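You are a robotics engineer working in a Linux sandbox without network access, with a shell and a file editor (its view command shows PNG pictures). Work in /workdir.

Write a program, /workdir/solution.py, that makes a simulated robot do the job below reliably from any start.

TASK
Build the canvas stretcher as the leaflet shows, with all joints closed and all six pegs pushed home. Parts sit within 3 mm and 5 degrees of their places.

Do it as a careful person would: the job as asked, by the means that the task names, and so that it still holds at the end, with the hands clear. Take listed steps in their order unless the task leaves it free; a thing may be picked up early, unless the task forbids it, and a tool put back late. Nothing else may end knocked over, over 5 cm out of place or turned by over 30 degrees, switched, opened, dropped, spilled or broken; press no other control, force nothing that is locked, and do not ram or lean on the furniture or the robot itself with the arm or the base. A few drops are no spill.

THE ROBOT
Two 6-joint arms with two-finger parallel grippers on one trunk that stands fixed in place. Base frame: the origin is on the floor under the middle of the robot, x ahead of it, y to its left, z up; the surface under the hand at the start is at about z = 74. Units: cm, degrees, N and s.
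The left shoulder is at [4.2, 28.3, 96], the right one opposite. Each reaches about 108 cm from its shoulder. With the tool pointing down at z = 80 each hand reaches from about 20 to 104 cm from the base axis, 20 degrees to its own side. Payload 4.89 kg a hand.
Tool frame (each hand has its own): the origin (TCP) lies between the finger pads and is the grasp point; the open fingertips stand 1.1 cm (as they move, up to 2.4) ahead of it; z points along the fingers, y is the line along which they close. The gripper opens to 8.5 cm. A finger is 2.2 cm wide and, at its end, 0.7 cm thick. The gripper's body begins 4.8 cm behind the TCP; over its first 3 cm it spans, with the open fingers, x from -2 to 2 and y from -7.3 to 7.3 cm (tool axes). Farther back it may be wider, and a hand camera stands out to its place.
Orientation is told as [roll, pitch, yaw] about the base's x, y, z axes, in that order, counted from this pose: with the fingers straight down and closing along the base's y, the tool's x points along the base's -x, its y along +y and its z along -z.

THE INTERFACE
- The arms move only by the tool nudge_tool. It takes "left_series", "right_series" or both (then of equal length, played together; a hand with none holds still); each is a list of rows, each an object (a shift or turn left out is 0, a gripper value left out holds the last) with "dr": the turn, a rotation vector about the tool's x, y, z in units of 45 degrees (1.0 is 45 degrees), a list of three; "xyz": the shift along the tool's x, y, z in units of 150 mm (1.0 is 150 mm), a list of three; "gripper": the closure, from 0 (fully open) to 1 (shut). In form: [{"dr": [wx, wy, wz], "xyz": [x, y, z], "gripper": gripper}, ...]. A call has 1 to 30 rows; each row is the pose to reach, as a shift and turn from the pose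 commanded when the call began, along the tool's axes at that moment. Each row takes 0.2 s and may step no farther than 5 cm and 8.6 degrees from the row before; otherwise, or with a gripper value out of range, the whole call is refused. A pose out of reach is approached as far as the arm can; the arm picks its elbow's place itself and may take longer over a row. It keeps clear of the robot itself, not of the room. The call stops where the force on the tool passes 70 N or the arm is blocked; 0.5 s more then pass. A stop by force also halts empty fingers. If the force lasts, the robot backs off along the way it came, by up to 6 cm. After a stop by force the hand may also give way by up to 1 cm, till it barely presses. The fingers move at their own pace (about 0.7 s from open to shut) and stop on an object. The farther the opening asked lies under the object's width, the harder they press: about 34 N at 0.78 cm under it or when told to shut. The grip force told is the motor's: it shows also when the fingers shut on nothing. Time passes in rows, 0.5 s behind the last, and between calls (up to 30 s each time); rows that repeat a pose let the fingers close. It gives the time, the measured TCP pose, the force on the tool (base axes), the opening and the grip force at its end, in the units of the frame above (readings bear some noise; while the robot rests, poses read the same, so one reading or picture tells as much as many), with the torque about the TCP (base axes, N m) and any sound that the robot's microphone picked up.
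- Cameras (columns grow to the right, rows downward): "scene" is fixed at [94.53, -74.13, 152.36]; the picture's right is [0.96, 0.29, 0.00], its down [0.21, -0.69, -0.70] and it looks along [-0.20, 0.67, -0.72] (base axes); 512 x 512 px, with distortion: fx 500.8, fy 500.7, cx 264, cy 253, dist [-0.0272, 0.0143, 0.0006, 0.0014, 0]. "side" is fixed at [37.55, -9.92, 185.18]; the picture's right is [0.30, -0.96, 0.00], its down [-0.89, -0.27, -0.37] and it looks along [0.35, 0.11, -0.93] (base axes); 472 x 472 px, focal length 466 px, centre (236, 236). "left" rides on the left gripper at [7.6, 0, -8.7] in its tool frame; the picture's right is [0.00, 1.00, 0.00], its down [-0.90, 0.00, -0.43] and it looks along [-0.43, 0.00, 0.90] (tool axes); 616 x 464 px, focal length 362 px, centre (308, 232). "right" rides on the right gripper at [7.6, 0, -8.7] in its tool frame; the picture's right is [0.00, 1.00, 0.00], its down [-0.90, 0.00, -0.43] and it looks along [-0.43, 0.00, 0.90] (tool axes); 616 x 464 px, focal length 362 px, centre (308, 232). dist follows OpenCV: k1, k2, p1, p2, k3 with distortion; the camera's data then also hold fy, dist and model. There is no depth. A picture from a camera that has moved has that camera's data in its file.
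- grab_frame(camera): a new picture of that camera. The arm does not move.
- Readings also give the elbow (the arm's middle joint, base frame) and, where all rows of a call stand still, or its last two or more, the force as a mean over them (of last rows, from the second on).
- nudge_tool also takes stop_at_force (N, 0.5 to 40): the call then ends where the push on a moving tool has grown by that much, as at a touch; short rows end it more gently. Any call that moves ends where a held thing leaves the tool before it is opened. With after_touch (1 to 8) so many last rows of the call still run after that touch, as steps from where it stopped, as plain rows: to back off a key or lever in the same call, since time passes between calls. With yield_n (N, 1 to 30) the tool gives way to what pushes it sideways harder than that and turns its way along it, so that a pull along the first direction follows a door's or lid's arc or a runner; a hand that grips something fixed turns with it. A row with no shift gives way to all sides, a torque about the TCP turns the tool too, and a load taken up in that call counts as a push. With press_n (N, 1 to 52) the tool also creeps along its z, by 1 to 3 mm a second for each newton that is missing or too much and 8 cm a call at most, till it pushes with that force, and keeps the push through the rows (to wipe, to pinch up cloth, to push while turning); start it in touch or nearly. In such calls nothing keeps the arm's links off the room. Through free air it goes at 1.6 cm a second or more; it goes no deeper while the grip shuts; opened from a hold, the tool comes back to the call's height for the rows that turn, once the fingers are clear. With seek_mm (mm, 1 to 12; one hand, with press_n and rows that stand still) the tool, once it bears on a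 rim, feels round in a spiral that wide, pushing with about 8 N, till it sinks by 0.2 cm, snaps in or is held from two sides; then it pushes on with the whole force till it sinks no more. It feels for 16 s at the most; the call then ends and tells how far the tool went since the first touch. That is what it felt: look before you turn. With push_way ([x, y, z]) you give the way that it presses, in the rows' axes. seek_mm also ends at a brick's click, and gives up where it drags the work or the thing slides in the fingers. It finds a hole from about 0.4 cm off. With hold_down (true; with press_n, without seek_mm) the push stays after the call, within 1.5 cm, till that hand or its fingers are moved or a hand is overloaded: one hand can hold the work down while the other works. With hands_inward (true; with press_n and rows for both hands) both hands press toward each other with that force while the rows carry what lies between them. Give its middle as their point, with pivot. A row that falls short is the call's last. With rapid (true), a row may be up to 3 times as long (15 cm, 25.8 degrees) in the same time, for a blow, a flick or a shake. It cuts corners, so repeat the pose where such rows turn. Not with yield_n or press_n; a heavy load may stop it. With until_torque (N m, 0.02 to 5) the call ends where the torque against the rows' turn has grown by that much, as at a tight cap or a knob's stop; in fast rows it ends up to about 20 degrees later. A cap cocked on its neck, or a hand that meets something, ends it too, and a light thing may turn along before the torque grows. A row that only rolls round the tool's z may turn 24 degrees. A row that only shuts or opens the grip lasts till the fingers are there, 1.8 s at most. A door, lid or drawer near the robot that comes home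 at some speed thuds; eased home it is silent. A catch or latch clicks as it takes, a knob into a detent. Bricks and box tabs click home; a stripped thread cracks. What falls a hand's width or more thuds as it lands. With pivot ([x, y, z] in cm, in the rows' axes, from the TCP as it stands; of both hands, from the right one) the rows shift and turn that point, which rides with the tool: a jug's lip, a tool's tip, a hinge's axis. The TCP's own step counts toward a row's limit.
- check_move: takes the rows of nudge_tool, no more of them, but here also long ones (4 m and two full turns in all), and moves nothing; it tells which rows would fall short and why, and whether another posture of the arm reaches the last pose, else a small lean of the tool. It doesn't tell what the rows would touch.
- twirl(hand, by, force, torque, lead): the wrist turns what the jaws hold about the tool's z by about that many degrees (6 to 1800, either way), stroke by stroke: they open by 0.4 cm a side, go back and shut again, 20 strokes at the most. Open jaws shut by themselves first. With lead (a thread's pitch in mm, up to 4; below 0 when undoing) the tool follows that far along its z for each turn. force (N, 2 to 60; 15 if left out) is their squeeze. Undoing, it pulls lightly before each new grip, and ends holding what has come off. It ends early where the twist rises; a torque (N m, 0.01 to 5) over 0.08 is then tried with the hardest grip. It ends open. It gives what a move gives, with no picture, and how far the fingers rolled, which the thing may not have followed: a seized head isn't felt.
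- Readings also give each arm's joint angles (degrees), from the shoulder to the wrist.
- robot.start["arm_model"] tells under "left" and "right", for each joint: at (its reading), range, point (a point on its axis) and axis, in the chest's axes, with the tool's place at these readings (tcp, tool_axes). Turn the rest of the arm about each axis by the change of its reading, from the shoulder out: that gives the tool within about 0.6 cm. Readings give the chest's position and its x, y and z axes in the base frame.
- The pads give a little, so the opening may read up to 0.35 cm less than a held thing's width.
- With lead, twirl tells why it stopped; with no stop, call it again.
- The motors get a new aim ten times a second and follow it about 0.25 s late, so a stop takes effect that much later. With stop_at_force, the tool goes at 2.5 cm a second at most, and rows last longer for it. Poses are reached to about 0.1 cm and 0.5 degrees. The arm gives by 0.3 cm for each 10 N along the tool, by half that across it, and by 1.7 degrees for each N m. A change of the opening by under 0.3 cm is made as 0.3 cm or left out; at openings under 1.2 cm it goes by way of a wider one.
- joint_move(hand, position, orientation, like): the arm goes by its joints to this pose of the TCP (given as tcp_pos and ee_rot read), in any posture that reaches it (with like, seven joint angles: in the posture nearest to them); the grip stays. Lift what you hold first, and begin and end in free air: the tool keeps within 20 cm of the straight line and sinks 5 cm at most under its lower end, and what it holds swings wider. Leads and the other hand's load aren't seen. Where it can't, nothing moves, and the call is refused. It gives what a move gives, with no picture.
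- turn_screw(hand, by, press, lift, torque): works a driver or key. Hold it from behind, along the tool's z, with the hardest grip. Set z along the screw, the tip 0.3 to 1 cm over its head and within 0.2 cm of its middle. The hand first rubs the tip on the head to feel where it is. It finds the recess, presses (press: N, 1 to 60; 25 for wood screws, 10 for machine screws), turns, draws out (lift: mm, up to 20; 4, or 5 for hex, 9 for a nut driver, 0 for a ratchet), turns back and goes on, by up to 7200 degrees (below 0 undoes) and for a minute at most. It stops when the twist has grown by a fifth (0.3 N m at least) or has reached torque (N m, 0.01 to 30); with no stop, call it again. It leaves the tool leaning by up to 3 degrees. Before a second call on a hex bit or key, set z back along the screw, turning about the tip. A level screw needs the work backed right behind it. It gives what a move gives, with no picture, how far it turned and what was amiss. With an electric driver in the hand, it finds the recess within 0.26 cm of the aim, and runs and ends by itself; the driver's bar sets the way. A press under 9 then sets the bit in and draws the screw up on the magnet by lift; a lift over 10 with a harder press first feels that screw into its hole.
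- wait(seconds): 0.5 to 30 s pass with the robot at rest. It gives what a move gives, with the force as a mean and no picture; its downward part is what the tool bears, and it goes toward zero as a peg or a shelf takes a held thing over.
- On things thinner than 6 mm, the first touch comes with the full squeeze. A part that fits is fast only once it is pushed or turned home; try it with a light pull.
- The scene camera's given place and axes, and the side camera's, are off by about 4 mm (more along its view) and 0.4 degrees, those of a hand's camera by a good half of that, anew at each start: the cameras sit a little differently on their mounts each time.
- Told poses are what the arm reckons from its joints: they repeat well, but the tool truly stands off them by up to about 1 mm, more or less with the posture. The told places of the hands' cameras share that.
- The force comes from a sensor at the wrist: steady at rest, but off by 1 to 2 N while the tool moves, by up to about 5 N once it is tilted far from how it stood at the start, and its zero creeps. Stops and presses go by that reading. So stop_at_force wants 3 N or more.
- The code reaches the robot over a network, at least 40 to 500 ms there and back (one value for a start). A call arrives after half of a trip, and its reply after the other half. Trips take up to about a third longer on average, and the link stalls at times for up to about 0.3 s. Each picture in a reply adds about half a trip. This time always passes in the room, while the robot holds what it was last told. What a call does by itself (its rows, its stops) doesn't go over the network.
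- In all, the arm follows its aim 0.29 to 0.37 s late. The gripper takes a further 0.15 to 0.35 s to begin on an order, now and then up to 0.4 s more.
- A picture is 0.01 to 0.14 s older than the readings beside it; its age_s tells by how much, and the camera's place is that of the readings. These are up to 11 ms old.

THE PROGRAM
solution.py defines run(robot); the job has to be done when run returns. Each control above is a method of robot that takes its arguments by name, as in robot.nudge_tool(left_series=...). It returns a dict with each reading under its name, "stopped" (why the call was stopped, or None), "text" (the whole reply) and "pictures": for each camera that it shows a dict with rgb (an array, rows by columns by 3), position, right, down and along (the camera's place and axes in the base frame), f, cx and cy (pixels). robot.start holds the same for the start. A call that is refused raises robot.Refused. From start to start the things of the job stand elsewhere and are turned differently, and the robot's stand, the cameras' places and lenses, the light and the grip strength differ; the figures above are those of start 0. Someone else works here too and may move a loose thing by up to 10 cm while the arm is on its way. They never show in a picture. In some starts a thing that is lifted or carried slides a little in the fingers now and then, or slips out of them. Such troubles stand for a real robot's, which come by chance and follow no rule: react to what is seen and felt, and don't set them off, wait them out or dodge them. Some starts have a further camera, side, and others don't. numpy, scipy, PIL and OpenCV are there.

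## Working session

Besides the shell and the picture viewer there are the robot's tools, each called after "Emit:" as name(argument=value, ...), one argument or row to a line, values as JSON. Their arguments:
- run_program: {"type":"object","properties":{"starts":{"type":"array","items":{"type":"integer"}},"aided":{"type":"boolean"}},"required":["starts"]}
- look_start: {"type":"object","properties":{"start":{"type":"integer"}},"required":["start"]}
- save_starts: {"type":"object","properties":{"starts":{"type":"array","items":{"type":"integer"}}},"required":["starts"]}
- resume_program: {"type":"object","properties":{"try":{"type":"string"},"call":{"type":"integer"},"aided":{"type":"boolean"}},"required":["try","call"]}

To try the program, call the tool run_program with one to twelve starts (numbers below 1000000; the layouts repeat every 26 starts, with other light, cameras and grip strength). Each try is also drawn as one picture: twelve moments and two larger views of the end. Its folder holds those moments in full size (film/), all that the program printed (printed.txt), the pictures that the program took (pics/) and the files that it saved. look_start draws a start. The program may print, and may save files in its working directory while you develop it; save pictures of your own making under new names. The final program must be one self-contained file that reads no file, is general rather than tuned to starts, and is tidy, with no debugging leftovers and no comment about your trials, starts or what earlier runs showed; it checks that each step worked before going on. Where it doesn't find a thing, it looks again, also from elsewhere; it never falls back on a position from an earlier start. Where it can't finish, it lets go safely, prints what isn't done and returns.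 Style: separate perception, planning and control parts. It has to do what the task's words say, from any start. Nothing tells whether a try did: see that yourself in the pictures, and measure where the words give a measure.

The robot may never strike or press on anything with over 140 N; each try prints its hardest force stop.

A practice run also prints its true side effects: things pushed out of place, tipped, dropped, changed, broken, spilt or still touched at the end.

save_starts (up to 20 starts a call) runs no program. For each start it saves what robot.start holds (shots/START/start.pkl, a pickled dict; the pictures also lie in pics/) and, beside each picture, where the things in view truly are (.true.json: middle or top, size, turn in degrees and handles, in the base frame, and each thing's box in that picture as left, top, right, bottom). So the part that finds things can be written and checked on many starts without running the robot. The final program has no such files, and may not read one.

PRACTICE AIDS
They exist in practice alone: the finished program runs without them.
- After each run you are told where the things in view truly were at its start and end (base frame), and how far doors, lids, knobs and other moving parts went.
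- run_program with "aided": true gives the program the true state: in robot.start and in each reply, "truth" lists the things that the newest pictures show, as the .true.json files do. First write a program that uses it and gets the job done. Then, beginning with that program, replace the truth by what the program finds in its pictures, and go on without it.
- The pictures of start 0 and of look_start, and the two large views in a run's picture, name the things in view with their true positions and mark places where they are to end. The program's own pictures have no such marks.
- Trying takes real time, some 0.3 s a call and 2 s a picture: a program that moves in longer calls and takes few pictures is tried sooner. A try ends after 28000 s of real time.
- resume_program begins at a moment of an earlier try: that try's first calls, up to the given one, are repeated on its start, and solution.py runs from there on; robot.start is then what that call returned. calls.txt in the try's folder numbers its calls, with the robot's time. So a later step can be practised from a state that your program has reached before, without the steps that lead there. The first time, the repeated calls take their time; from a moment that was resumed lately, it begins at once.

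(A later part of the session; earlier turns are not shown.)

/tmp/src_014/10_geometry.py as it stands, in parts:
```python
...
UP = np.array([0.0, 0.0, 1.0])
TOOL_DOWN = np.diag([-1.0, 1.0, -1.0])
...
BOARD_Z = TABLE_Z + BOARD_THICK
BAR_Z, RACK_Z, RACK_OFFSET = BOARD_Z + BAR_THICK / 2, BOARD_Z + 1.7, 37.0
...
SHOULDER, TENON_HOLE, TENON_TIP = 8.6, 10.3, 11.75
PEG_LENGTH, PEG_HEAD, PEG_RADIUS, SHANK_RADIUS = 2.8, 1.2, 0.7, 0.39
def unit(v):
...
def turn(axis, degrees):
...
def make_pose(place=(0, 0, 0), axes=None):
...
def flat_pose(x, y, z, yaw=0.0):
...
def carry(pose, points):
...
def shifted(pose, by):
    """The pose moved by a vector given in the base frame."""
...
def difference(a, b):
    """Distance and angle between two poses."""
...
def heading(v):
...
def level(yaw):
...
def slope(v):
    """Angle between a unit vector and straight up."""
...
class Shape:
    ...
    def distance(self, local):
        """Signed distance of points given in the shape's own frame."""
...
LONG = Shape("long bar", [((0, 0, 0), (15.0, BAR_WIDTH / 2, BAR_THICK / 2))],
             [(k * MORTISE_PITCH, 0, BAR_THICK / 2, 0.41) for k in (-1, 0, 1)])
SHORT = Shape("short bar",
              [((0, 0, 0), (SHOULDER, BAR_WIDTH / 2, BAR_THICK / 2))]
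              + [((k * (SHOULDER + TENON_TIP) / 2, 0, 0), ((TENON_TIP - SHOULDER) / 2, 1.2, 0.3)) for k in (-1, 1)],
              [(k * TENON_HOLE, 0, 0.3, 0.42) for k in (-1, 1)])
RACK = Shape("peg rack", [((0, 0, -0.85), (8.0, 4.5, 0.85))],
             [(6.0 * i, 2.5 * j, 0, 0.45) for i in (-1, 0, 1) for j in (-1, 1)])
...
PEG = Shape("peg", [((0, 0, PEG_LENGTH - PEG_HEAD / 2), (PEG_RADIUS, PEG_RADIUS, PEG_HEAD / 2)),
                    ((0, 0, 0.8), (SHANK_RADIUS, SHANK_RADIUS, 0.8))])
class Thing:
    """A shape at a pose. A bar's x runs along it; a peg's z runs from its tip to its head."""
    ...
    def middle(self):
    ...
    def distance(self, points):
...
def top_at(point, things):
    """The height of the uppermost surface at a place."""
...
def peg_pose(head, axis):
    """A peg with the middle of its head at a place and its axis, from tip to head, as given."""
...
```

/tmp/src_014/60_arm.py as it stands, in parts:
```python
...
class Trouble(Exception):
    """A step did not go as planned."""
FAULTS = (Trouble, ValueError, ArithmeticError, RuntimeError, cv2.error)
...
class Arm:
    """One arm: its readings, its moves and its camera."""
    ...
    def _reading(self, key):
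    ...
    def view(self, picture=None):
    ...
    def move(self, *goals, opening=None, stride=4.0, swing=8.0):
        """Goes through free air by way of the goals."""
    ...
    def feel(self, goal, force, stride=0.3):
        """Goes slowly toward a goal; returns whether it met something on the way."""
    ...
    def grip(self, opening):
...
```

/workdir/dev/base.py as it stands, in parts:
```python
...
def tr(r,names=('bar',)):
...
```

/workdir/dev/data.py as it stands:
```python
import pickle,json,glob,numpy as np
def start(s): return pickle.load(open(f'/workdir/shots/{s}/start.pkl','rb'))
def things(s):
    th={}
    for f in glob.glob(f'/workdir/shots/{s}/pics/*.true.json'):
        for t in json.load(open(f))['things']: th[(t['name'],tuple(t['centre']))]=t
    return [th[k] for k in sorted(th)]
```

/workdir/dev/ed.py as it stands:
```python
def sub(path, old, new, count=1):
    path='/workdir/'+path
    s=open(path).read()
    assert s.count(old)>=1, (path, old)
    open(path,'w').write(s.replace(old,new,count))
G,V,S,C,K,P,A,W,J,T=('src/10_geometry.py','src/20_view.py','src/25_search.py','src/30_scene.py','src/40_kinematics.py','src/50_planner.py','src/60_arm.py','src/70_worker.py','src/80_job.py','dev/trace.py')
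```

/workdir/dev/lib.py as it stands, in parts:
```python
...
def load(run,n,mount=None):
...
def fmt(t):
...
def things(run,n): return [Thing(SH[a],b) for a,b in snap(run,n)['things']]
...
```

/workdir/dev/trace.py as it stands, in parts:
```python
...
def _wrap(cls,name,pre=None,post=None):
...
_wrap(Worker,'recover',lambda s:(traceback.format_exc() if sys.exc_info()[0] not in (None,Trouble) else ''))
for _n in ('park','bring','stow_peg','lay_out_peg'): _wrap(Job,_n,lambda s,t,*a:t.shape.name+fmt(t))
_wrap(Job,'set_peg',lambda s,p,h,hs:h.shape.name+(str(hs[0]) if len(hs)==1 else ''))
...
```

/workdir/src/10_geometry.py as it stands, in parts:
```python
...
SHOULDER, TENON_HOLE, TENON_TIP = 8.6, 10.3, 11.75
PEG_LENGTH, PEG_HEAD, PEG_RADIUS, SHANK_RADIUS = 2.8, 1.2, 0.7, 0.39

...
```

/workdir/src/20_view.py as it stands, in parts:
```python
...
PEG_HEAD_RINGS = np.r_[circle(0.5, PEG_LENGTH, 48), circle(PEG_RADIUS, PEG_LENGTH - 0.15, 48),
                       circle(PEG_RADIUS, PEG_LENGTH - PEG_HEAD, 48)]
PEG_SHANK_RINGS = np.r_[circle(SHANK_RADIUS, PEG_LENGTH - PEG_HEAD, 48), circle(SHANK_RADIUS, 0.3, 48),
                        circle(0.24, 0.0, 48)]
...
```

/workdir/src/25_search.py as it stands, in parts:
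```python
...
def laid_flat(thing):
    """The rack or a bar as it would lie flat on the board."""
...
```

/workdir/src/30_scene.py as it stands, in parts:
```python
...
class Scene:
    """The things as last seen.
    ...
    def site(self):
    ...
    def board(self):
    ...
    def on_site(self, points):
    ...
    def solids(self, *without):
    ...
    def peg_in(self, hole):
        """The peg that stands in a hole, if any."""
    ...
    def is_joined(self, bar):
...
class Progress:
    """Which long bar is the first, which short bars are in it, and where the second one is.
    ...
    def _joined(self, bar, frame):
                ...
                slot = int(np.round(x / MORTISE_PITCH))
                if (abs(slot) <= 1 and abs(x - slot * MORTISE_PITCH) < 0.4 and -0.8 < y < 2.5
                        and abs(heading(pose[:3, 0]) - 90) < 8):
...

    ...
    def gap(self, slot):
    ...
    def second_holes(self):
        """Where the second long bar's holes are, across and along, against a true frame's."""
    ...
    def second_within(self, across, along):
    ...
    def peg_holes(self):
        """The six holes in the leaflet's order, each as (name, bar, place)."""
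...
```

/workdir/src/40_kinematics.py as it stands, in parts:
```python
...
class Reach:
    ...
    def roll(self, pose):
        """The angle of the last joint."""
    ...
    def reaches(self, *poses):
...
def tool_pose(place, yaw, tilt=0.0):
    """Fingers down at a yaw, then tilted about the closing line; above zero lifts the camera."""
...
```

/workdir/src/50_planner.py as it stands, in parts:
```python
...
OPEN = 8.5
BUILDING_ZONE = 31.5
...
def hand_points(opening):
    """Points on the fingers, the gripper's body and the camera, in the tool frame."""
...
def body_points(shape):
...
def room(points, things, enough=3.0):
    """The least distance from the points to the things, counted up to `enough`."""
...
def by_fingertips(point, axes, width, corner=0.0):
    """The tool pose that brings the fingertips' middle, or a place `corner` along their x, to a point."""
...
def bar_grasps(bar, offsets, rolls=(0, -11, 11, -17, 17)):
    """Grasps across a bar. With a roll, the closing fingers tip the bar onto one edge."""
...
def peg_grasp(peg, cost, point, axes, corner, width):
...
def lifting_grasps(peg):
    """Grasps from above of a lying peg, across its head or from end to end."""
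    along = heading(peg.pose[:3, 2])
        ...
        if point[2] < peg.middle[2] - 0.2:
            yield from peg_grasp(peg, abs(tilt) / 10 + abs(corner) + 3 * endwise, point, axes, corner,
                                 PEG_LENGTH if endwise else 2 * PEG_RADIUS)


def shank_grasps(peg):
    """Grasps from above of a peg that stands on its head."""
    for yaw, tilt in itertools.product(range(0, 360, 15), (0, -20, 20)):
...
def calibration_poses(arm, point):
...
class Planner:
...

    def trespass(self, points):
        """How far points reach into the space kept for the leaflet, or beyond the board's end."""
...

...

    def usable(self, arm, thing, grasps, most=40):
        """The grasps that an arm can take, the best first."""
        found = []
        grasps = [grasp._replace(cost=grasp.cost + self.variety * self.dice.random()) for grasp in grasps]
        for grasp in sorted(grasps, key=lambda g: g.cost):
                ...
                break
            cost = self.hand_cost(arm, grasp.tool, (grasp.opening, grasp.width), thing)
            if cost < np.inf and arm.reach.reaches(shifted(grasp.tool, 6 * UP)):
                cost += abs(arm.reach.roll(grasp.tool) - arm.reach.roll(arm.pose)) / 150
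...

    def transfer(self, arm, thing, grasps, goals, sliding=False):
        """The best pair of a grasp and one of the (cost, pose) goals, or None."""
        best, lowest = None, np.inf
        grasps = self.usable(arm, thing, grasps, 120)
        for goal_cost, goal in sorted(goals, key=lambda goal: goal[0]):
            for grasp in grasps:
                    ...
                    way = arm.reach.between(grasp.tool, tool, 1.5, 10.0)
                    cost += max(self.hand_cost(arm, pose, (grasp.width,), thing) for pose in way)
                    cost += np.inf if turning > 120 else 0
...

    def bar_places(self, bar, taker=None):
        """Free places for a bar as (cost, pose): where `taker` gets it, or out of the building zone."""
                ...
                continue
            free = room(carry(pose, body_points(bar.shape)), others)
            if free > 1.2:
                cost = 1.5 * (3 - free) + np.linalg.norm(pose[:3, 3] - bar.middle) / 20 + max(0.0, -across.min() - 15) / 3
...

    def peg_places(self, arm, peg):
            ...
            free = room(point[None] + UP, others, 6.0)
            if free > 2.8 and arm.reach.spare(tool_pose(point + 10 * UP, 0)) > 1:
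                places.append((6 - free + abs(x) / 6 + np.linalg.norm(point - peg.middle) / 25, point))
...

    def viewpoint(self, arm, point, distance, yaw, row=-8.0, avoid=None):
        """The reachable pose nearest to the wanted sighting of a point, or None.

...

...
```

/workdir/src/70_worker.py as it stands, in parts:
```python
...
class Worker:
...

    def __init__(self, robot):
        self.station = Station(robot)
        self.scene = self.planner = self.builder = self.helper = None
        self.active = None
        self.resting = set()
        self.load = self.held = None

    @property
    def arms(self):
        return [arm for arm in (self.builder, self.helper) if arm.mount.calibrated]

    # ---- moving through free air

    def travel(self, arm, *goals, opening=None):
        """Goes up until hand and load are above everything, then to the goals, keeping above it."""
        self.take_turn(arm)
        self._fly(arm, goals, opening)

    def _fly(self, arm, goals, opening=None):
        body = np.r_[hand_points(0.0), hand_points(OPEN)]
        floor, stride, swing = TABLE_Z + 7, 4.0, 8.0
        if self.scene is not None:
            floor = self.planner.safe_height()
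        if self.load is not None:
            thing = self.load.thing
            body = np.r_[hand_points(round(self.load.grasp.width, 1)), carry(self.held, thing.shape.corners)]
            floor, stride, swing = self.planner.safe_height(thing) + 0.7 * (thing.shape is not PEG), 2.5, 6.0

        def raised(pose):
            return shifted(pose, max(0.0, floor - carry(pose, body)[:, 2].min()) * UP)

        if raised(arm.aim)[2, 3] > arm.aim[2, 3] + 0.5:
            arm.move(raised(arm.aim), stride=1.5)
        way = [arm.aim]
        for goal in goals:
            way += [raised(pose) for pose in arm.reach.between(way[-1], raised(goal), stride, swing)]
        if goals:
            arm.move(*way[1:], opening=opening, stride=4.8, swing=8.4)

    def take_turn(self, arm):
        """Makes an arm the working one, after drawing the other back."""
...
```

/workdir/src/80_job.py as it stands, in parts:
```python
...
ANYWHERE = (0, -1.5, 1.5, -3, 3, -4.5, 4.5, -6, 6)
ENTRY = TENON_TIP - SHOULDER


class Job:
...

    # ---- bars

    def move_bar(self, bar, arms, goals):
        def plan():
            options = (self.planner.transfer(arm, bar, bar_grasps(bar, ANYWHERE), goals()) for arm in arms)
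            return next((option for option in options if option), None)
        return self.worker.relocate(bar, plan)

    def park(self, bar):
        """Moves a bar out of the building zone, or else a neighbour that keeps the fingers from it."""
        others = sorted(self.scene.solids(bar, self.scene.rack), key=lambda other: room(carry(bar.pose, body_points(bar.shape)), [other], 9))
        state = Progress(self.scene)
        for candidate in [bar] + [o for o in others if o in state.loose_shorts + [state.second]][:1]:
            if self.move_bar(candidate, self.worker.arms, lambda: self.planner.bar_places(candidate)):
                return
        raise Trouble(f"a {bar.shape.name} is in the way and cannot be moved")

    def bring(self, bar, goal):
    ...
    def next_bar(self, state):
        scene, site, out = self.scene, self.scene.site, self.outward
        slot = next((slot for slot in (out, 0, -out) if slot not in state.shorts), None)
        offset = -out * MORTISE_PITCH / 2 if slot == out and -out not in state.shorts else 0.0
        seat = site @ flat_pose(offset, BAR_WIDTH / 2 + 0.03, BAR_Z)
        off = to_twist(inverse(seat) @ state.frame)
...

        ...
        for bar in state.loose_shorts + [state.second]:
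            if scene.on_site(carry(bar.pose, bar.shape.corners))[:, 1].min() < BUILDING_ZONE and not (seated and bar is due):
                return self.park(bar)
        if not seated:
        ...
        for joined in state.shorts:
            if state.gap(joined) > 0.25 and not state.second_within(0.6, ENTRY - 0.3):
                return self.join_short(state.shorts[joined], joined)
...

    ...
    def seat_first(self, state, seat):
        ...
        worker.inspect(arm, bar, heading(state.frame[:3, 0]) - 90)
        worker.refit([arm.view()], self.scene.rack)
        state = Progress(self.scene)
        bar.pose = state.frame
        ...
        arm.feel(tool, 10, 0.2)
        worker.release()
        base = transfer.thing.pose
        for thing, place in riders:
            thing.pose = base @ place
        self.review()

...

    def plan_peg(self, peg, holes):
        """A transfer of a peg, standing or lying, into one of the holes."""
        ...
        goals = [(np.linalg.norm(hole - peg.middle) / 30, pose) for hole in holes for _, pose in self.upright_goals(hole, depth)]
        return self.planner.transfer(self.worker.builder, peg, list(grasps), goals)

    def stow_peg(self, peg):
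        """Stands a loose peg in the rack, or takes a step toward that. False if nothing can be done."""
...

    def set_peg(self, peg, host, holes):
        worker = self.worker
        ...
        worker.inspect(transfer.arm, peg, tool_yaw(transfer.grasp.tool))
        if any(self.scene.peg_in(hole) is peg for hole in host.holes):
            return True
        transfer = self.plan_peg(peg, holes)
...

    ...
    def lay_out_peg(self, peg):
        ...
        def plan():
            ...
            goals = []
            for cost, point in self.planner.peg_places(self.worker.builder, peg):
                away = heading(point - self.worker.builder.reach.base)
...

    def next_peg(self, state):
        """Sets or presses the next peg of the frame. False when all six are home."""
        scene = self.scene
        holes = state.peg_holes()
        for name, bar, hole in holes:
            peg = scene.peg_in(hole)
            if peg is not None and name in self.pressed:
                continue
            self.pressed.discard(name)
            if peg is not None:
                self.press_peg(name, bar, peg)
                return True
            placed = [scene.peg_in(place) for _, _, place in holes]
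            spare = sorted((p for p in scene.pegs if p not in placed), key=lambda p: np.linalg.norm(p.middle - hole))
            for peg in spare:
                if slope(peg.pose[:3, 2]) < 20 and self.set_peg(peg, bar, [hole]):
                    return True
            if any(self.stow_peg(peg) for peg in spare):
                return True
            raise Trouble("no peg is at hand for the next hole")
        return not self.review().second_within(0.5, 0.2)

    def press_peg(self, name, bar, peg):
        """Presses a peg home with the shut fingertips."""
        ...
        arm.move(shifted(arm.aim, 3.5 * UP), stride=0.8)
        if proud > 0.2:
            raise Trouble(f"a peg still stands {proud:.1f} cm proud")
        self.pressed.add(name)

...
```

View /workdir/view/a.png

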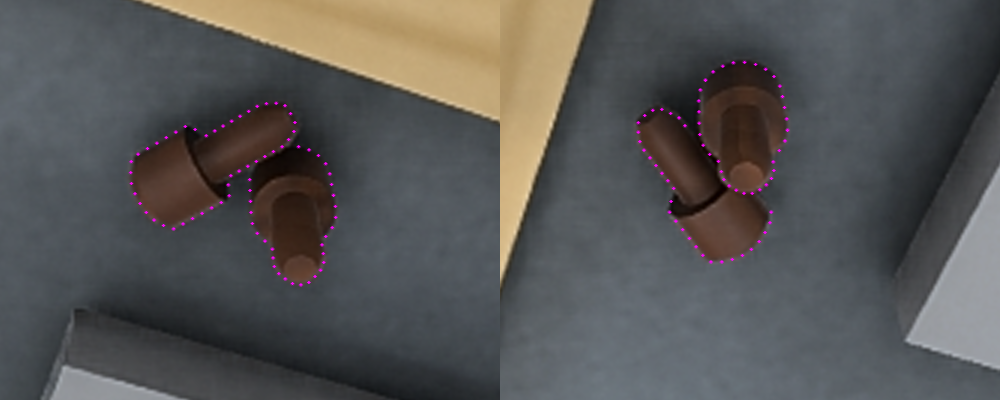

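```bash
cd /workdir/dev; cat > /tmp/e.py <<'E'
from ed import *
s=open('/workdir/'+J).read()
a=s.index('    def __init__(self, robot):'); b=s.index('    # ---- bars')
s=s[:a]+'''    def __init__(self, robot):
        self.worker = Worker(robot)
        self.pressed = set()
        self.tight, self.shoves = False, 0
        self.setbacks = 0

    @property
    def scene(self):
        return self.worker.scene

    @property
    def planner(self):
        return self.worker.planner

    @property
    def outward(self):
        """The sign of the site's x that leads away from the robot."""
        return 1 if self.scene.site[:3, 0] @ self.scene.rack.middle > 0 else -1

    def run(self):
        """Works until nothing is left to do; the longer there is no headway, the more the plans vary."""
        worker = self.worker
        worker.set_up()
        stale, best, idle = True, -1, 0
        while idle < 45 and self.setbacks < 12:
            idle += 1
            try:
                if stale:
                    worker.survey()
                    stale = False
                if not self.next_step():
                    return
                score = Progress(self.scene).score() + len(self.pressed)
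                if score > best:
                    best, idle, self.setbacks = score, 0, 0
            except FAULTS as trouble:
                print(f"Looking again: {trouble}")
                stale, self.setbacks = True, self.setbacks + 1
                worker.recover()
            self.planner.variety = float(np.clip(max(self.setbacks - 1, (idle - 12) / 3), 0, 3))
        raise Trouble("the work makes no headway")

    def left_to_do(self):
        if self.scene is None or not self.scene.bars:
            return "everything"
        state = Progress(self.scene)
        steps = [(len(state.shorts) < 3, f"{3 - len(state.shorts)} short bars to join"),
                 (not state.second_within(0.5, 0.25), "the second long bar to join"),
                 (len(self.pressed) < 6, f"{6 - len(self.pressed)} pegs to push home")]
        return ", ".join(step for due, step in steps if due) or "the last check"

    def next_step(self):
        """Does the step that is due. False when none is left."""
        state = Progress(self.scene)
        uppermost = max(self.scene.bars, key=lambda bar: bar.middle[2])
        if uppermost.middle[2] > BAR_Z + 0.3:
            self.park(uppermost)
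        elif not self.tidy_pegs(state.loose_pegs()):
            if self.tight and state.second_within(0.5, 0.3):
                return self.next_peg(state)
            self.next_bar(state)
        return True

'''+s[b:]
open('/workdir/'+J,'w').write(s)
sub(J,'''        def plan():
            options = (self.planner.transfer(arm, bar, bar_grasps(bar, ANYWHERE), goals()) for arm in arms)
''','''        def plan():
            if self.scene.is_joined(bar):
                raise Trouble(f"a {bar.shape.name} is joined to another and cannot be lifted")
            free = [(cost, goal) for cost, goal in goals() if self.planner.fits(bar, goal)]
            options = (self.planner.transfer(arm, bar, bar_grasps(bar, ANYWHERE), free) for arm in arms)
''')
sub(J,'''        others = sorted(self.scene.solids(bar, self.scene.rack), key=lambda other: room(carry(bar.pose, body_points(bar.shape)), [other], 9))
        state = Progress(self.scene)
        for candidate in [bar] + [o for o in others if o in state.loose_shorts + [state.second]][:1]:
            if self.move_bar(candidate, self.worker.arms, lambda: self.planner.bar_places(candidate)):
                return
        raise Trouble(f"a {bar.shape.name} is in the way and cannot be moved")
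''','''        if not self.move_bar(bar, self.worker.arms, lambda: self.planner.bar_places(bar)) and not self.clear_round(bar):
            raise Trouble(f"a {bar.shape.name} is in the way and cannot be moved")

    def clear_round(self, thing):
        """Moves away a loose bar that lies close to a thing."""
        body = carry(thing.pose, body_points(thing.shape))
        near = sorted((room(body, [bar], 4.0), i) for i, bar in enumerate(self.scene.bars)
                      if bar is not thing and not self.scene.is_joined(bar))
        return any(self.move_bar(bar, self.worker.arms, lambda: self.planner.bar_places(bar, shunned=thing))
                   for bar in (self.scene.bars[i] for gap, i in near if gap < 4.0))
''')
sub(J,'''        scene, site, out = self.scene, self.scene.site, self.outward
        slot = next(''','''        scene, site, out = self.scene, self.scene.site, self.outward
        if state.second_within(0.6, ENTRY - 0.3):
            return self.join_second()
        slot = next(''')
sub(J,'''            if scene.on_site(carry(bar.pose, bar.shape.corners))[:, 1].min() < BUILDING_ZONE and not (seated and bar is due):
                return self.park(bar)''','''            in_zone = scene.on_site(carry(bar.pose, bar.shape.corners))[:, 1].min() < BUILDING_ZONE
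            if in_zone and not (seated and bar is due) and not scene.is_joined(bar):
                return self.park(bar)''')
sub(J,'''            if state.gap(joined) > 0.25 and not state.second_within(0.6, ENTRY - 0.3):''','''            if state.gap(joined) > 0.25:''')
sub(J,'''        worker.refit([arm.view()], self.scene.rack)
''','''        with contextlib.suppress(Trouble):
            worker.refit([arm.view()], self.scene.rack)
''')
sub(J,'''        worker.release()
        self.review()

    def swing_short''','''        worker.release()
        self.shoves += 1
        self.tight = self.review().second_within(0.5, 0.12 if self.shoves < 3 else 0.25)

    def swing_short''')
s=open('/workdir/'+J).read()
a=s.index('    def stow_peg(self, peg):'); b=s.index('    def set_peg(')
s=s[:a]+'''    def tidy_pegs(self, loose):
        """Stands a loose peg in the rack, or takes a step toward that. False if nothing can be done."""
        def rank(peg):
            free = room(peg.middle[None], self.scene.things(peg))
            return 4 * (slope(peg.pose[:3, 2]) > 20) - free + 3 * self.planner.whim()

        ways = [self.stow_peg, self.make_room, self.lay_out_peg, self.nudge_peg, self.clear_round]
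        if self.setbacks % 4 == 3:
            ways.insert(0, self.nudge_peg)
        pegs = sorted(loose, key=rank)
        return any(way(peg) for way in ways for peg in pegs)

    def free_holes(self, peg):
        rack = self.scene.rack
        return [hole for hole in rack.holes if room(hole[None] + UP, self.scene.things(peg, rack)) > 0.9]

    def stow_peg(self, peg):
        return self.set_peg(peg, self.scene.rack, self.free_holes(peg))

    def make_room(self, peg):
        """Moves a peg within the rack, where only its hole can be reached with a loose peg."""
        scene, free = self.scene, self.free_holes(peg)
        for hole in scene.rack.holes:
            tenant = scene.peg_in(hole)
            if tenant is not None and self.plan_peg(peg, [hole], tenant) and self.set_peg(tenant, scene.rack, free):
                return True
        return False

    def nudge_peg(self, peg):
        """Pushes a peg that cannot be taken a little way, with the shut fingertips."""
        worker, arm = self.worker, self.worker.builder
        stroke = self.planner.stroke(arm, peg)
        if stroke is None:
            return False
        worker.travel(arm, stroke[0], opening=0.0)
        arm.grip(0.0)
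        if not arm.feel(stroke[0], 6):
            arm.feel(stroke[1], 5, 0.15)
        arm.move(shifted(arm.aim, 4 * UP), stride=0.8)
        worker.survey()
        return True

'''+s[b:]
a=s.index('    def next_peg(self, state):'); b=s.index('    def press_peg(')
s=s[:a]+'''    def next_peg(self, state):
        """Sets or presses the next peg of the frame. False when all six are home."""
        scene = self.scene
        for name, bar, hole in state.peg_holes():
            peg = scene.peg_in(hole)
            if peg is None:
                self.pressed.discard(name)
                spare = sorted(filter(None, map(scene.peg_in, scene.rack.holes)),
                               key=lambda p: np.linalg.norm(p.middle - hole) + 5 * self.planner.whim())
                if not any(self.set_peg(p, bar, [hole]) for p in spare):
                    raise Trouble("no peg can be brought to the next hole")
                return True
            if name not in self.pressed:
                self.press_peg(name, bar, peg)
                return True
        if not self.review().second_within(0.5, 0.25):
            raise Trouble("the joints are not seen to be closed")
        return False

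'''+s[b:]
open('/workdir/'+J,'w').write(s)
sub(J,'''    def plan_peg(self, peg, holes):''','''    def plan_peg(self, peg, holes, *without):''')
sub(J,'''peg, list(grasps), goals)

    def tidy''','''peg, list(grasps), goals, without=without)

    def tidy''')
sub(J,'''        if any(self.scene.peg_in(hole) is peg for hole in host.holes):
            return True''','''        if any(self.scene.peg_in(hole) is peg for hole in holes):
            return True''')
sub(J,'''        if proud > 0.2:
''','''        if proud > 0.2:
            self.tight = False
''')
sub(J,'''            for cost, point in self.planner.peg_places(self.worker.builder, peg):''','''            for cost, point in self.planner.peg_places(self.worker.builder, peg):''')
# ---- scene
sub(C,'''-0.8 < y < 2.5''','''-0.8 < y < ENTRY - 0.2''')
sub(J,'''ENTRY = TENON_TIP - SHOULDER
''','')
sub(G,'''PEG_LENGTH, PEG_HEAD''','''ENTRY = TENON_TIP - SHOULDER
PEG_LENGTH, PEG_HEAD''')
s=open('/workdir/'+C).read()
s+='''
    def loose_pegs(self):
        holes = list(self.scene.rack.holes) + [hole for _, _, hole in self.peg_holes()]
        placed = [self.scene.peg_in(hole) for hole in holes]
        return [peg for peg in self.scene.pegs if peg not in placed]

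    def score(self):
        """A count that grows with every step of the work."""
        set_in = sum(self.scene.peg_in(hole) is not None for _, _, hole in self.peg_holes())
        return len(self.scene.pegs) - len(self.loose_pegs()) + len(self.shorts) + self.second_within(0.5, 0.3) + set_in
'''
open('/workdir/'+C,'w').write(s)
# ---- planner
sub(P,'''    def trespass(self, points):''','''    def whim(self):
        """A random cost that makes plans differ from those that have failed."""
        return self.variety * self.dice.random()

    def trespass(self, points):''')
sub(P,'''    def usable(self, arm, thing, grasps, most=40):''','''    def fits(self, thing, pose):
        return room(carry(pose, body_points(thing.shape)), self.scene.things(thing), 1.0) > 0.3

    def usable(self, arm, grasps, without, most=120):''')
sub(P,'''grasp.cost + self.variety * self.dice.random())''','''grasp.cost + self.whim())''')
sub(P,'''(grasp.opening, grasp.width), thing)
            if cost < np.inf and''','''(grasp.opening, grasp.width), *without)
            if cost < np.inf and''')
sub(P,'''goals, sliding=False):''','''goals, sliding=False, without=()):''')
sub(P,'''        grasps = self.usable(arm, thing, grasps, 120)
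        for goal_cost, goal in sorted(goals, key=lambda goal: goal[0]):''','''        without = (thing, *without)
        grasps = self.usable(arm, grasps, without)
        for goal_cost, goal in sorted(((cost + self.whim(), goal) for cost, goal in goals), key=lambda goal: goal[0]):''')
sub(P,'''(grasp.opening, grasp.width), thing)
                if sliding''','''(grasp.opening, grasp.width), *without)
                if sliding''')
sub(P,'''(grasp.width,), thing) for pose in way)''','''(grasp.width,), *without) for pose in way)''')
sub(P,'''    def bar_places(self, bar, taker=None):''','''    def bar_places(self, bar, taker=None, shunned=None):''')
sub(P,'''            free = room(carry(pose, body_points(bar.shape)), others)
            if free > 1.2:''','''            body = carry(pose, body_points(bar.shape))
            free = room(body, others)
            if free > 1.2 and (shunned is None or room(body, [shunned], 5.0) > 4.5):''')
sub(P,'''            if free > 2.8 and arm.reach.spare(tool_pose(point + 10 * UP, 0)) > 1:''','''            if free > 2.8 and arm.reach.spare(tool_pose(point + 10 * UP, 0)) > 1 and np.linalg.norm(point - peg.middle) > 2:''')
sub(P,'''    def viewpoint(self''','''    def stroke(self, arm, peg):
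        """The first and last pose of a push that moves a peg toward open space, or None."""
        scene, options = self.scene, []
        near = [p for p in scene.pegs if np.linalg.norm(p.middle - peg.middle) < 3.2]
        foot = peg.middle * (1, 1, 0) + (top_at(peg.middle, [scene.board] + scene.solids()) + 0.3) * UP
        for way, spin, tilt in itertools.product(range(0, 360, 20), range(0, 360, 90), (0, -25, 25)):
            along, axes = level(way), tool_pose((0, 0, 0), way + spin, tilt)[:3, :3]
            start = by_fingertips(foot - 3.2 * along + 1.1 * abs(axes[2, 0]) * UP, axes, 0.0)
            ahead = peg.middle + np.outer((1, 2, 3, 4), along)
            cost = abs(tilt) / 25 + self.whim() + 2 * (3 - room(ahead[1:], scene.things(*near)))
            if room(ahead, scene.things(*near)) > 0.6 and scene.board.distance(peg.middle + 8 * along) < 3.5:
                options.append((cost, start, along))
        for _, start, along in sorted(options, key=lambda option: option[0]):
            way = [shifted(start, step * along) for step in (1.5, 3.0, 4.5)]
            if (self.hand_cost(arm, start, (0.0,)) + sum(self.hand_cost(arm, pose, (0.0,), *near) for pose in way) < np.inf
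                    and arm.reach.reaches(shifted(start, 6 * UP), shifted(way[-1], 6 * UP))):
                return start, way[-1]
        return None

    def viewpoint(self''')
sub(P,'''            yield from peg_grasp(peg, abs(tilt) / 10 + abs(corner) + 3 * endwise, point, axes, corner,
                                 PEG_LENGTH if endwise else 2 * PEG_RADIUS)
''','''            yield from peg_grasp(peg, abs(tilt) / 10 + abs(corner) + 3 * endwise, point, axes, corner,
                                 PEG_LENGTH if endwise else 2 * PEG_RADIUS)
        if not (endwise or tilt or corner):
            point = carry(peg.pose, (0, 0, 0.3)) - 0.5 * UP
            yield from peg_grasp(peg, 4.0, point, axes, 0.0, 2 * SHANK_RADIUS)
''')
sub(P,'''across its head or from end to end''','''across its head or its shank, or from end to end''')
sub(T,"""('park','bring','stow_peg','lay_out_peg'): _wrap(Job,_n,lambda s,t,*a:t.shape.name+fmt(t))""","""('park','bring','make_room','lay_out_peg','nudge_peg','clear_round'): _wrap(Job,_n,lambda s,t,*a:t.shape.name+fmt(t))""")
E
PYTHONPATH=. python /tmp/e.py; cat > dry.py <<'E'
"""Dry run of the planning: python dry.py [-v] [-s slips] seeds..."""
from lib import *
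import time, traceback
VERB='-v' in sys.argv
class FakeRobot:
    Refused=RuntimeError
    def __init__(s,n): s.start=data.start(n%26)
def world(n):
    T=data.things(n%26); b=[t for t in T if 'board' in t['name']]
    yaw=-45 if n%26==10 else 0
    import json
    c=BOARDS.get(n%26) or b[0]['centre']
    rack=Thing(RACK,flat_pose(c[0],c[1],RACK_Z,yaw)@flat_pose(0,-37,0)); sc=Scene(rack)
    for t in T:
        c=np.array(t['centre'])
        if 'bar' in t['name']:
            p=flat_pose(*c,t['yaw'])
            if t['tilt']>5:
                p=max((p@make_pose(axes=turn((1,0,0),k*t['tilt'])) for k in (-1,1)),key=lambda q:q[:3,2]@((c-sc.board.middle)*(1,0,0)))
            sc.bars.append(Thing(LONG if 'long' in t['name'] else SHORT,p))
        elif 'peg' in t['name']:
            ax=UP if t['tilt']<20 else -UP if t['tilt']>160 else level(RNG.uniform(0,360))
            sc.pegs.append(Thing(PEG,peg_pose(c+0.8*ax,ax)))
    return sc
BOARDS={}
LOG=[]; ST={}
def say(*a):
    LOG.append(' '.join(map(str,a)))
    if VERB: print(LOG[-1],flush=True)
def warn(*a):
    m=' '.join(map(str,a))
    if not ST['warn'] or ST['warn'][-1][:30]!=m[:30]: ST['warn'].append(m); say('  WARN',m)
Arm.pose=property(lambda s:s.__dict__.get('_pose') if '_pose' in s.__dict__ else make_pose(s._reading("tcp_pos"),Rotation.from_euler("xyz",s._reading("ee_rot"),degrees=True).as_matrix()@TOOL_DOWN))
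Arm.opening=property(lambda s:s.__dict__.get('_open',8.5))
class FV:
    def __init__(s,arm): s.tool=arm.pose; s.pose=arm.pose@arm.mount.told
Arm.view=lambda s,p=None:FV(s)
def drop(w,arm):
    th=w.load.thing; sc=w.scene; at=arm.pose@w.held
    for k in range(400):
        if th.shape is PEG:
            xy=at[:3,3]*(1,1,0)+RNG.normal(0,2.0,3)*(1,1,0); ax=-UP if RNG.random()<0.15 else level(RNG.uniform(0,360))
            if sc.on_site(xy)[0]<-17.5: continue
            fl=top_at(xy,[sc.board]+sc.solids()); p=peg_pose(xy+(fl+(0.6 if ax[2] else 0.7))*UP,ax)
            pts=carry(p,np.r_[PEG_HEAD_RINGS[::3],PEG_SHANK_RINGS[::6]])
            if room(pts,sc.things(th)+[sc.board])<-0.01: continue
        else:
            p=flat_pose(*(at[:2,3]+RNG.normal(0,0.5+k/100,2)),BAR_Z,heading(at[:3,0])+RNG.normal(0,5))
            if room(carry(p,body_points(th.shape)),sc.things(th))<0 or abs(sc.on_site(p[:3,3])[0])>15: continue
        th.pose=p; arm._open=0; say('  SLIP',th.shape.name,th.middle.round(1),p[:3,2].round(1)); raise Trouble('slip')
def play(s,poses,opening=None,**o):
    w=ST['w']; ST['calls']+=1; ST['time']+=0.2*len(poses)+0.7
    for a,b in zip([s.aim]+poses,poses):
        d=difference(a,b)
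        if d[0]>5 or d[1]>8.6: warn('STEP',d)
    if opening is not None:
        s._open=max(opening,ST.get('width',0) if len(poses)==5 and difference(poses[0],poses[-1])[0]==0 else 0)
    for i,p in enumerate(poses):
        if s.reach.spare(p)<-1.2 or abs(s.reach.roll(p))>215: warn('REACH',s.name,p[:3,3].round(1),round(s.reach.spare(p),1),round(s.reach.roll(p)),ST['step'])
        s._pose=p
        if w.scene and w.scene.bars and (i%3==0 or i==len(poses)-1) and p[2,3]<92 and ST['step'] not in ('nudge_peg','press_peg'):
            pts=carry(p,hand_points(round(s.opening,1))); pts=pts[pts[:,2]<81]
            skip=[ST.get('target')]+(w.scene.bars if ST['step'] in ('seat_first',) else [])
            if room(pts,w.scene.things(*skip),0.5)<0: warn('HAND HITS',ST['step'],p[:3,3].round(1))
            if w.load and ST['step'] in ('park','bring','lay_out_peg','clear_round'):
                if room(carry(p@w.held,body_points(w.load.thing.shape)),w.scene.things(w.load.thing),0.5)<-0.1: warn('LOAD HITS',ST['step'],p[:3,3].round(1))
        if w.load and ST['slip'] and (p@w.held)[2,3]>78.5 and RNG.random()<0.15 and ST['step'] in ('park','bring','lay_out_peg','set_peg'):
            ST['slip']=False; s.aim=p; drop(w,s)
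    s.aim=poses[-1]; return False
Arm._play=play
Arm.press=lambda s,f:s.pose
def set_up(w):
    sc=world(ST['n']); arms=sorted(w.station.arms.values(),key=lambda a:np.linalg.norm(a.reach.base-sc.rack.middle))
    w.builder,w.helper=arms; w.scene=sc; w.planner=Planner(sc)
    for a in arms: a.mount.calibrated=a is w.builder or ST['n']%26!=10
    for p in calibration_poses(w.builder,sc.rack.middle): w.travel(w.builder,p,opening=OPEN)
Worker.set_up=set_up
def survey(w):
    if ST.pop('nudged',None) is not None: pass
    for arm,pose in w.planner.survey_poses(w.builder,w.helper): w.travel(arm,pose,opening=OPEN)
Worker.survey=survey
Worker.expect=lambda *a:None
Worker.refit_together=lambda *a:None
Scene.fit_flat=lambda s,t,*a:(laid_flat(t),1,100)
Scene.fit_bar=lambda s,t,v:(t,1,100)
match_pegs=lambda point,v,s,pegs:(1,[p for p in ST['w'].scene.pegs if p not in pegs])
fit_peg=lambda p,*a:(p,1,100)
fit_held_peg=lambda p,v:p
_take=Worker.take
def take(w,t):
    ST['width']=t.grasp.width; ST['target']=t.thing; ST['slip']=RNG.random()<ST['rate']
    say('    take',t.arm.name,t.thing.shape.name,t.thing.middle.round(1),'->',t.goal[:3,3].round(1),f'cost {t.grasp.cost:.1f} lean {slope(-t.grasp.tool[:3,2]):.0f} w {t.grasp.width}')
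    _take(w,t); ST['width']=0
Worker.take=take
_rel=Worker.release
def rel(w):
    th=w.load.thing; _rel(w)
    if th.shape is PEG and 110<slope(th.pose[:3,2])<170:
        ax=unit(th.pose[:3,2]*(1,1,0)); th.pose=peg_pose(th.head*(1,1,0)+(BOARD_Z+0.7)*UP-0.3*ax,ax)
    if ST['step']=='join_second':
        st=Progress(w.scene); th.pose=shifted(th.pose,-st.second_holes()[1,1]*st.frame[:3,1])
Worker.release=rel
_stroke=Planner.stroke
def stroke(s,arm,peg):
    r=_stroke(s,arm,peg)
    if r: peg.pose=shifted(peg.pose,unit(r[1][:3,3]-r[0][:3,3])*2.8); peg.pose=shifted(peg.pose,(top_at(peg.head,[s.scene.board]+s.scene.solids())-carry(peg.pose,PEG_HEAD_RINGS)[:,2].min())*UP)
    return r
Planner.stroke=stroke
def wrap_step(name):
    f=getattr(Job,name)
    def g(s,*a,**k):
        old=ST['step']; ST['step']=name; c=ST['calls']
        say(' >',name,*[x.middle.round(1) for x in a if isinstance(x,Thing)][:1])
        try: return f(s,*a,**k)
        finally:
            ST['step']=old
            if ST['calls']>c: ST['count'][name]=ST['count'].get(name,0)+1
    setattr(Job,name,g)
for _n in ('park','bring','make_room','lay_out_peg','nudge_peg','clear_round','set_peg','seat_first','join_short','join_second','press_peg'): wrap_step(_n)
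_print=print
def one(n,rate):
    global RNG,print
    RNG=np.random.default_rng(n); LOG.clear(); ST.clear(); ST.update(n=n,warn=[],calls=0,time=0,step='',rate=rate,slip=False,count={})
    job=Job(FakeRobot(n)); ST['w']=job.worker; t0=time.time(); tr=[]
    def pr(*a,**k):
        if str(a[0]).startswith('Looking'):
            tr.append(a[0][15:]); LOG.append(a[0])
            if sys.exc_info()[0] is not Trouble: _print(traceback.format_exc())
        if VERB: _print(*a,**k)
    print=pr
    try: job.run(); res='OK'
    except FAULTS as e: res='FAIL '+job.left_to_do()
    job.worker.withdraw(); print=_print
    from collections import Counter
    odd={k:v for k,v in ST['count'].items() if k in ('make_room','lay_out_peg','nudge_peg','clear_round','park')}
    print(n,res,f"cpu {time.time()-t0:.0f}",odd,dict(Counter(tr)),ST['warn'][:3],flush=True)
    open(f'/tmp/dry_{n}.txt','w').write('\n'.join(LOG)+'\n'); pickle.dump([(t.shape.name,t.pose) for t in job.scene.things()],open(f'/tmp/dry_{n}.pkl','wb'))
if __name__=='__main__':
    a=[x for x in sys.argv[1:] if x!='-v']; rate=0
    if a[0]=='-s': rate=float(a[1]); a=a[2:]
    for n in a: one(int(n),rate)
E
python - <<'E'
import data
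print([(n,[t['centre'] for t in data.things(n) if 'board' in t['name']]) for n in range(26) if n in (0,4,10,12,19,21) or not [t for t in data.things(n) if 'board' in t['name']]])
E
timeout 500 python dry.py 0
```

```text
[(0, [[79.0, -1.0, 75.3]]), (4, []), (5, []), (6, []), (7, []), (10, []), (12, [[84.0, -6.0, 75.3]]), (16, []), (17, []), (19, [[89.0, -1.0, 75.3]]), (21, [[84.0, -1.0, 75.3]])]Traceback (most recent call last):
  File "/workdir/dev/dry.py", line 141, in <module>
    for n in a: one(int(n),rate)
                ~~~^^^^^^^^^^^^^
  File "/workdir/dev/dry.py", line 131, in one
    try: job.run(); res='OK'
         ~~~~~~~^^
  File "<string>", line 1847, in run
  File "<string>", line 1874, in next_step
  File "<string>", line 2110, in tidy_pegs
  File "<string>", line 2110, in <genexpr>
  File "<string>", line 2117, in stow_peg
  File "/workdir/dev/dry.py", line 114, in g
    try: return f(s,*a,**k)
                ~^^^^^^^^^^
  File "<string>", line 2147, in set_peg
  File "<string>", line 1700, in inspect
  File "<string>", line 776, in match_pegs
AttributeError: 'FV' object has no attribute 'unhidden'
```

```bash
cd /workdir/dev; python - <<'E'
s=open('dry.py').read()
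s=s.replace("import time, traceback","import time, traceback, lib")
for k in ('match_pegs','fit_peg','fit_held_peg'): s=s.replace('\n'+k+'=','\nlib.'+k+'=')
s=s.replace("global RNG,print","global RNG").replace("    print=pr\n","    lib.print=pr\n").replace("; print=_print","")
s=s.replace("c=BOARDS.get(n%26) or b[0]['centre']","c=BOARDS.get(n%26) or (b[0]['centre'] if b else (79,-1))")
s=s.replace("BOARDS={}","BOARDS={4:(84,-6),10:tuple(np.array([32.53,-79.22])+37*level(45)[:2])}")
open('dry.py','w').write(s)
E
export OMP_NUM_THREADS=1; (timeout 560 python dry.py 0 4 10 11 12 9 > /tmp/d1.txt 2>&1 &  timeout 560 python dry.py 19 21 14 15 25 5 > /tmp/d2.txt 2>&1; wait); cut -c1-300 /tmp/d1.txt /tmp/d2.txt
```

```text
0 OK cpu 145 {'clear_round': 1} {} ['LOAD HITS clear_round [ 74.4 -10.2  78.7]']
4 FAIL 3 short bars to join, the second long bar to join, 6 pegs to push home cpu 183 {'lay_out_peg': 45} {} []
10 OK cpu 190 {'park': 1} {} ['LOAD HITS bring [ 36.1 -70.3  78.7]']
19 OK cpu 123 {'park': 1} {} ['LOAD HITS bring [ 89.  -22.   78.7]']
21 OK cpu 149 {'lay_out_peg': 1, 'park': 1} {} ['LOAD HITS bring [ 84.  -22.   78.7]']
14 OK cpu 195 {'park': 1} {} ['LOAD HITS bring [ 62.7 -37.4  78.7]']
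```

```bash
cd /workdir/dev; grep -B4 -A2 "LOAD HITS" /tmp/dry_19.txt | head -12; grep -B22 -A2 "LOAD HITS" /tmp/dry_0.txt | head -40;  sed -n 1,24p /tmp/dry_4.txt; export OMP_NUM_THREADS=1; timeout 400 python -m cProfile -s cumtime dry.py 1 | head -40 | cut -c1-130
```

```text
    take right long bar [88.7 -0.7 75.8] -> [89.   2.5 75.8] cost 2.2 lean 15 w 3.4
 > seat_first
 > bring [ 89.  -25.   75.8]
    take right long bar [ 89.  -25.   75.8] -> [ 82.4 -28.8  75.8] cost 1.9 lean 0 w 3.4
  WARN LOAD HITS bring [ 89.  -22.   78.7]
 > seat_first
    take right long bar [ 82.4 -28.8  75.8] -> [ 82.4 -31.8  75.8] cost 2.8 lean 0 w 3.4
 > set_peg [ 64.1 -18.9  76.3]
    take right peg [ 64.1 -18.9  76.3] -> [ 73.  -35.5  75.3] cost 0.0 lean 0 w 1.4
 > set_peg [ 86.6 -28.   76.3]
    take right peg [ 86.6 -28.   76.3] -> [ 85.  -35.5  75.3] cost 0.0 lean 0 w 1.4
 > set_peg [ 92.7 -39.4  76.3]
    take right peg [ 92.7 -39.4  76.3] -> [ 85.  -40.5  75.3] cost 0.0 lean 0 w 1.4
 > set_peg [ 81.7 -31.9  76.3]
    take right peg [ 81.7 -31.9  76.3] -> [ 79.  -35.5  75.3] cost 2.5 lean 0 w 1.4
 > set_peg [ 86.9 -43.7  76.3]
    take right peg [ 86.9 -43.7  76.3] -> [ 79.  -40.5  75.3] cost 3.3 lean 0 w 1.4
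 > set_peg [69.7 -9.9 76.3]
 > make_room [69.7 -9.9 76.3]
 > lay_out_peg [69.7 -9.9 76.3]
 > nudge_peg [69.7 -9.9 76.3]
 > clear_round [69.7 -9.9 76.3]
    take right long bar [ 80.4 -10.1  75.8] -> [79.   2.5 75.8] cost 3.2 lean 0 w 3.4
  WARN LOAD HITS clear_round [ 74.4 -10.2  78.7]
 > set_peg [69.7 -9.9 76.3]
    take right peg [69.7 -9.9 76.3] -> [ 73.  -40.5  75.3] cost 0.0 lean 0 w 1.4
 > set_peg [ 95.9 -31.4  76.3]
    take right peg [ 95.9 -31.4  76.3] -> [ 90.  -40.5  75.3] cost 0.2 lean 0 w 1.4
 > set_peg [ 74.9 -41.   76.3]
    take right peg [ 74.9 -41.   76.3] -> [ 78.  -40.5  75.3] cost 3.8 lean 12 w 1.4
 > set_peg [ 86.2 -29.1  76.3]
    take right peg [ 86.2 -29.1  76.3] -> [ 84.  -45.5  75.3] cost 4.5 lean 12 w 1.4
 > set_peg [70.9 -9.9 76.3]
 > set_peg [ 94.3 -51.3  74.7]
 > set_peg [ 87.5 -48.9  74.7]
 > make_room [70.9 -9.9 76.3]
 > make_room [ 94.3 -51.3  74.7]
 > make_room [ 87.5 -48.9  74.7]
 > lay_out_peg [70.9 -9.9 76.3]
 > lay_out_peg [ 94.3 -51.3  74.7]
    take right peg [ 94.3 -51.3  74.7] -> [ 95.2 -30.2  75.6] cost 4.3 lean 0 w 2.8
 > set_peg [70.9 -9.9 76.3]
 > set_peg [ 93.8 -30.4  75.6]
 > set_peg [ 87.5 -48.9  74.7]
 > make_room [70.9 -9.9 76.3]
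 > make_room [ 93.8 -30.4  75.6]
 > make_room [ 87.5 -48.9  74.7]
 > lay_out_peg [70.9 -9.9 76.3]
 > lay_out_peg [ 93.8 -30.4  75.6]
    take right peg [ 93.8 -30.4  75.6] -> [ 95.2 -27.1  75.6] cost 0.6 lean 0 w 1.4
1 OK cpu 216 {'park': 1} {} ['LOAD HITS bring [ 79.  -22.   78.7]']
         125900818 function calls (125883795 primitive calls) in 217.332 seconds

   Ordered by: cumulative time

   ncalls  tottime  percall  cumtime  percall filename:lineno(function)
    398/1    0.076    0.000  217.340  217.340 {built-in method builtins.exec}
        1    0.000    0.000  217.340  217.340 dry.py:1(<module>)
        1    0.000    0.000  216.194  216.194 dry.py:121(one)
        1    0.001    0.001  215.999  215.999 <string>:1836(run)
       33    0.001    0.000  215.550    6.532 <string>:1868(next_step)
    33/32    0.001    0.000  215.374    6.730 dry.py:111(g)
       48    1.101    0.023  206.073    4.293 <string>:1292(transfer)
  819/525    0.002    0.000  198.407    0.378 {built-in method builtins.any}
       12    0.001    0.000  197.458   16.455 <string>:2142(set_peg)
       24    0.009    0.000  195.752    8.156 <string>:2091(plan_peg)
    69518    4.880    0.000  170.077    0.002 <string>:1262(hand_cost)
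       33    0.000    0.000  142.005    4.303 <string>:2100(tidy_pegs)
       39    0.000    0.000  141.997    3.641 <string>:2110(<genexpr>)
        6    0.000    0.000  141.997   23.666 <string>:2116(stow_peg)
    70743    8.966    0.000  100.502    0.001 <string>:1123(room)
   334303    0.511    0.000   70.754    0.000 <string>:180(distance)
  4957355   64.997    0.000   64.997    0.000 {method 'reduce' of 'numpy.ufunc' objects}
   334303   15.381    0.000   62.202    0.000 <string>:130(distance)
       13    0.000    0.000   57.561    4.428 <string>:2202(next_peg)
       12    0.000    0.000   55.476    4.623 <string>:2211(<genexpr>)
  2537776   12.236    0.000   46.787    0.000 _linalg.py:2623(norm)
   559761    6.877    0.000   45.399    0.000 <string>:1034(_wrist)
   340774    2.872    0.000   44.484    0.000 <string>:1042(roll)
   903308   13.522    0.000   44.382    0.000 numeric.py:1556(cross)
  1433482    0.788    0.000   32.206    0.000 {method 'max' of 'numpy.ndarray' objects}
   144152    0.200    0.000   32.065    0.000 <string>:1063(reaches)
   144190    0.127    0.000   31.846    0.000 {built-in method builtins.all}
   288304    0.299    0.000   31.738    0.000 <string>:1064(<genexpr>)
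  1433482    0.439    0.000   31.417    0.000 _methods.py:41(_amax)
       48    0.185    0.004   30.033    0.626 <string>:1279(usable)
  2709924    7.320    0.000   28.020    0.000 numeric.py:1482(moveaxis)
   216262    1.457    0.000   23.841    0.000 <string>:1057(spare)
  5419852   11.108    0.000   17.403    0.000 numeric.py:1420(normalize_axis_tuple)
       14    0.001    0.000   15.920    1.137 <string>:1912(next_bar)
```

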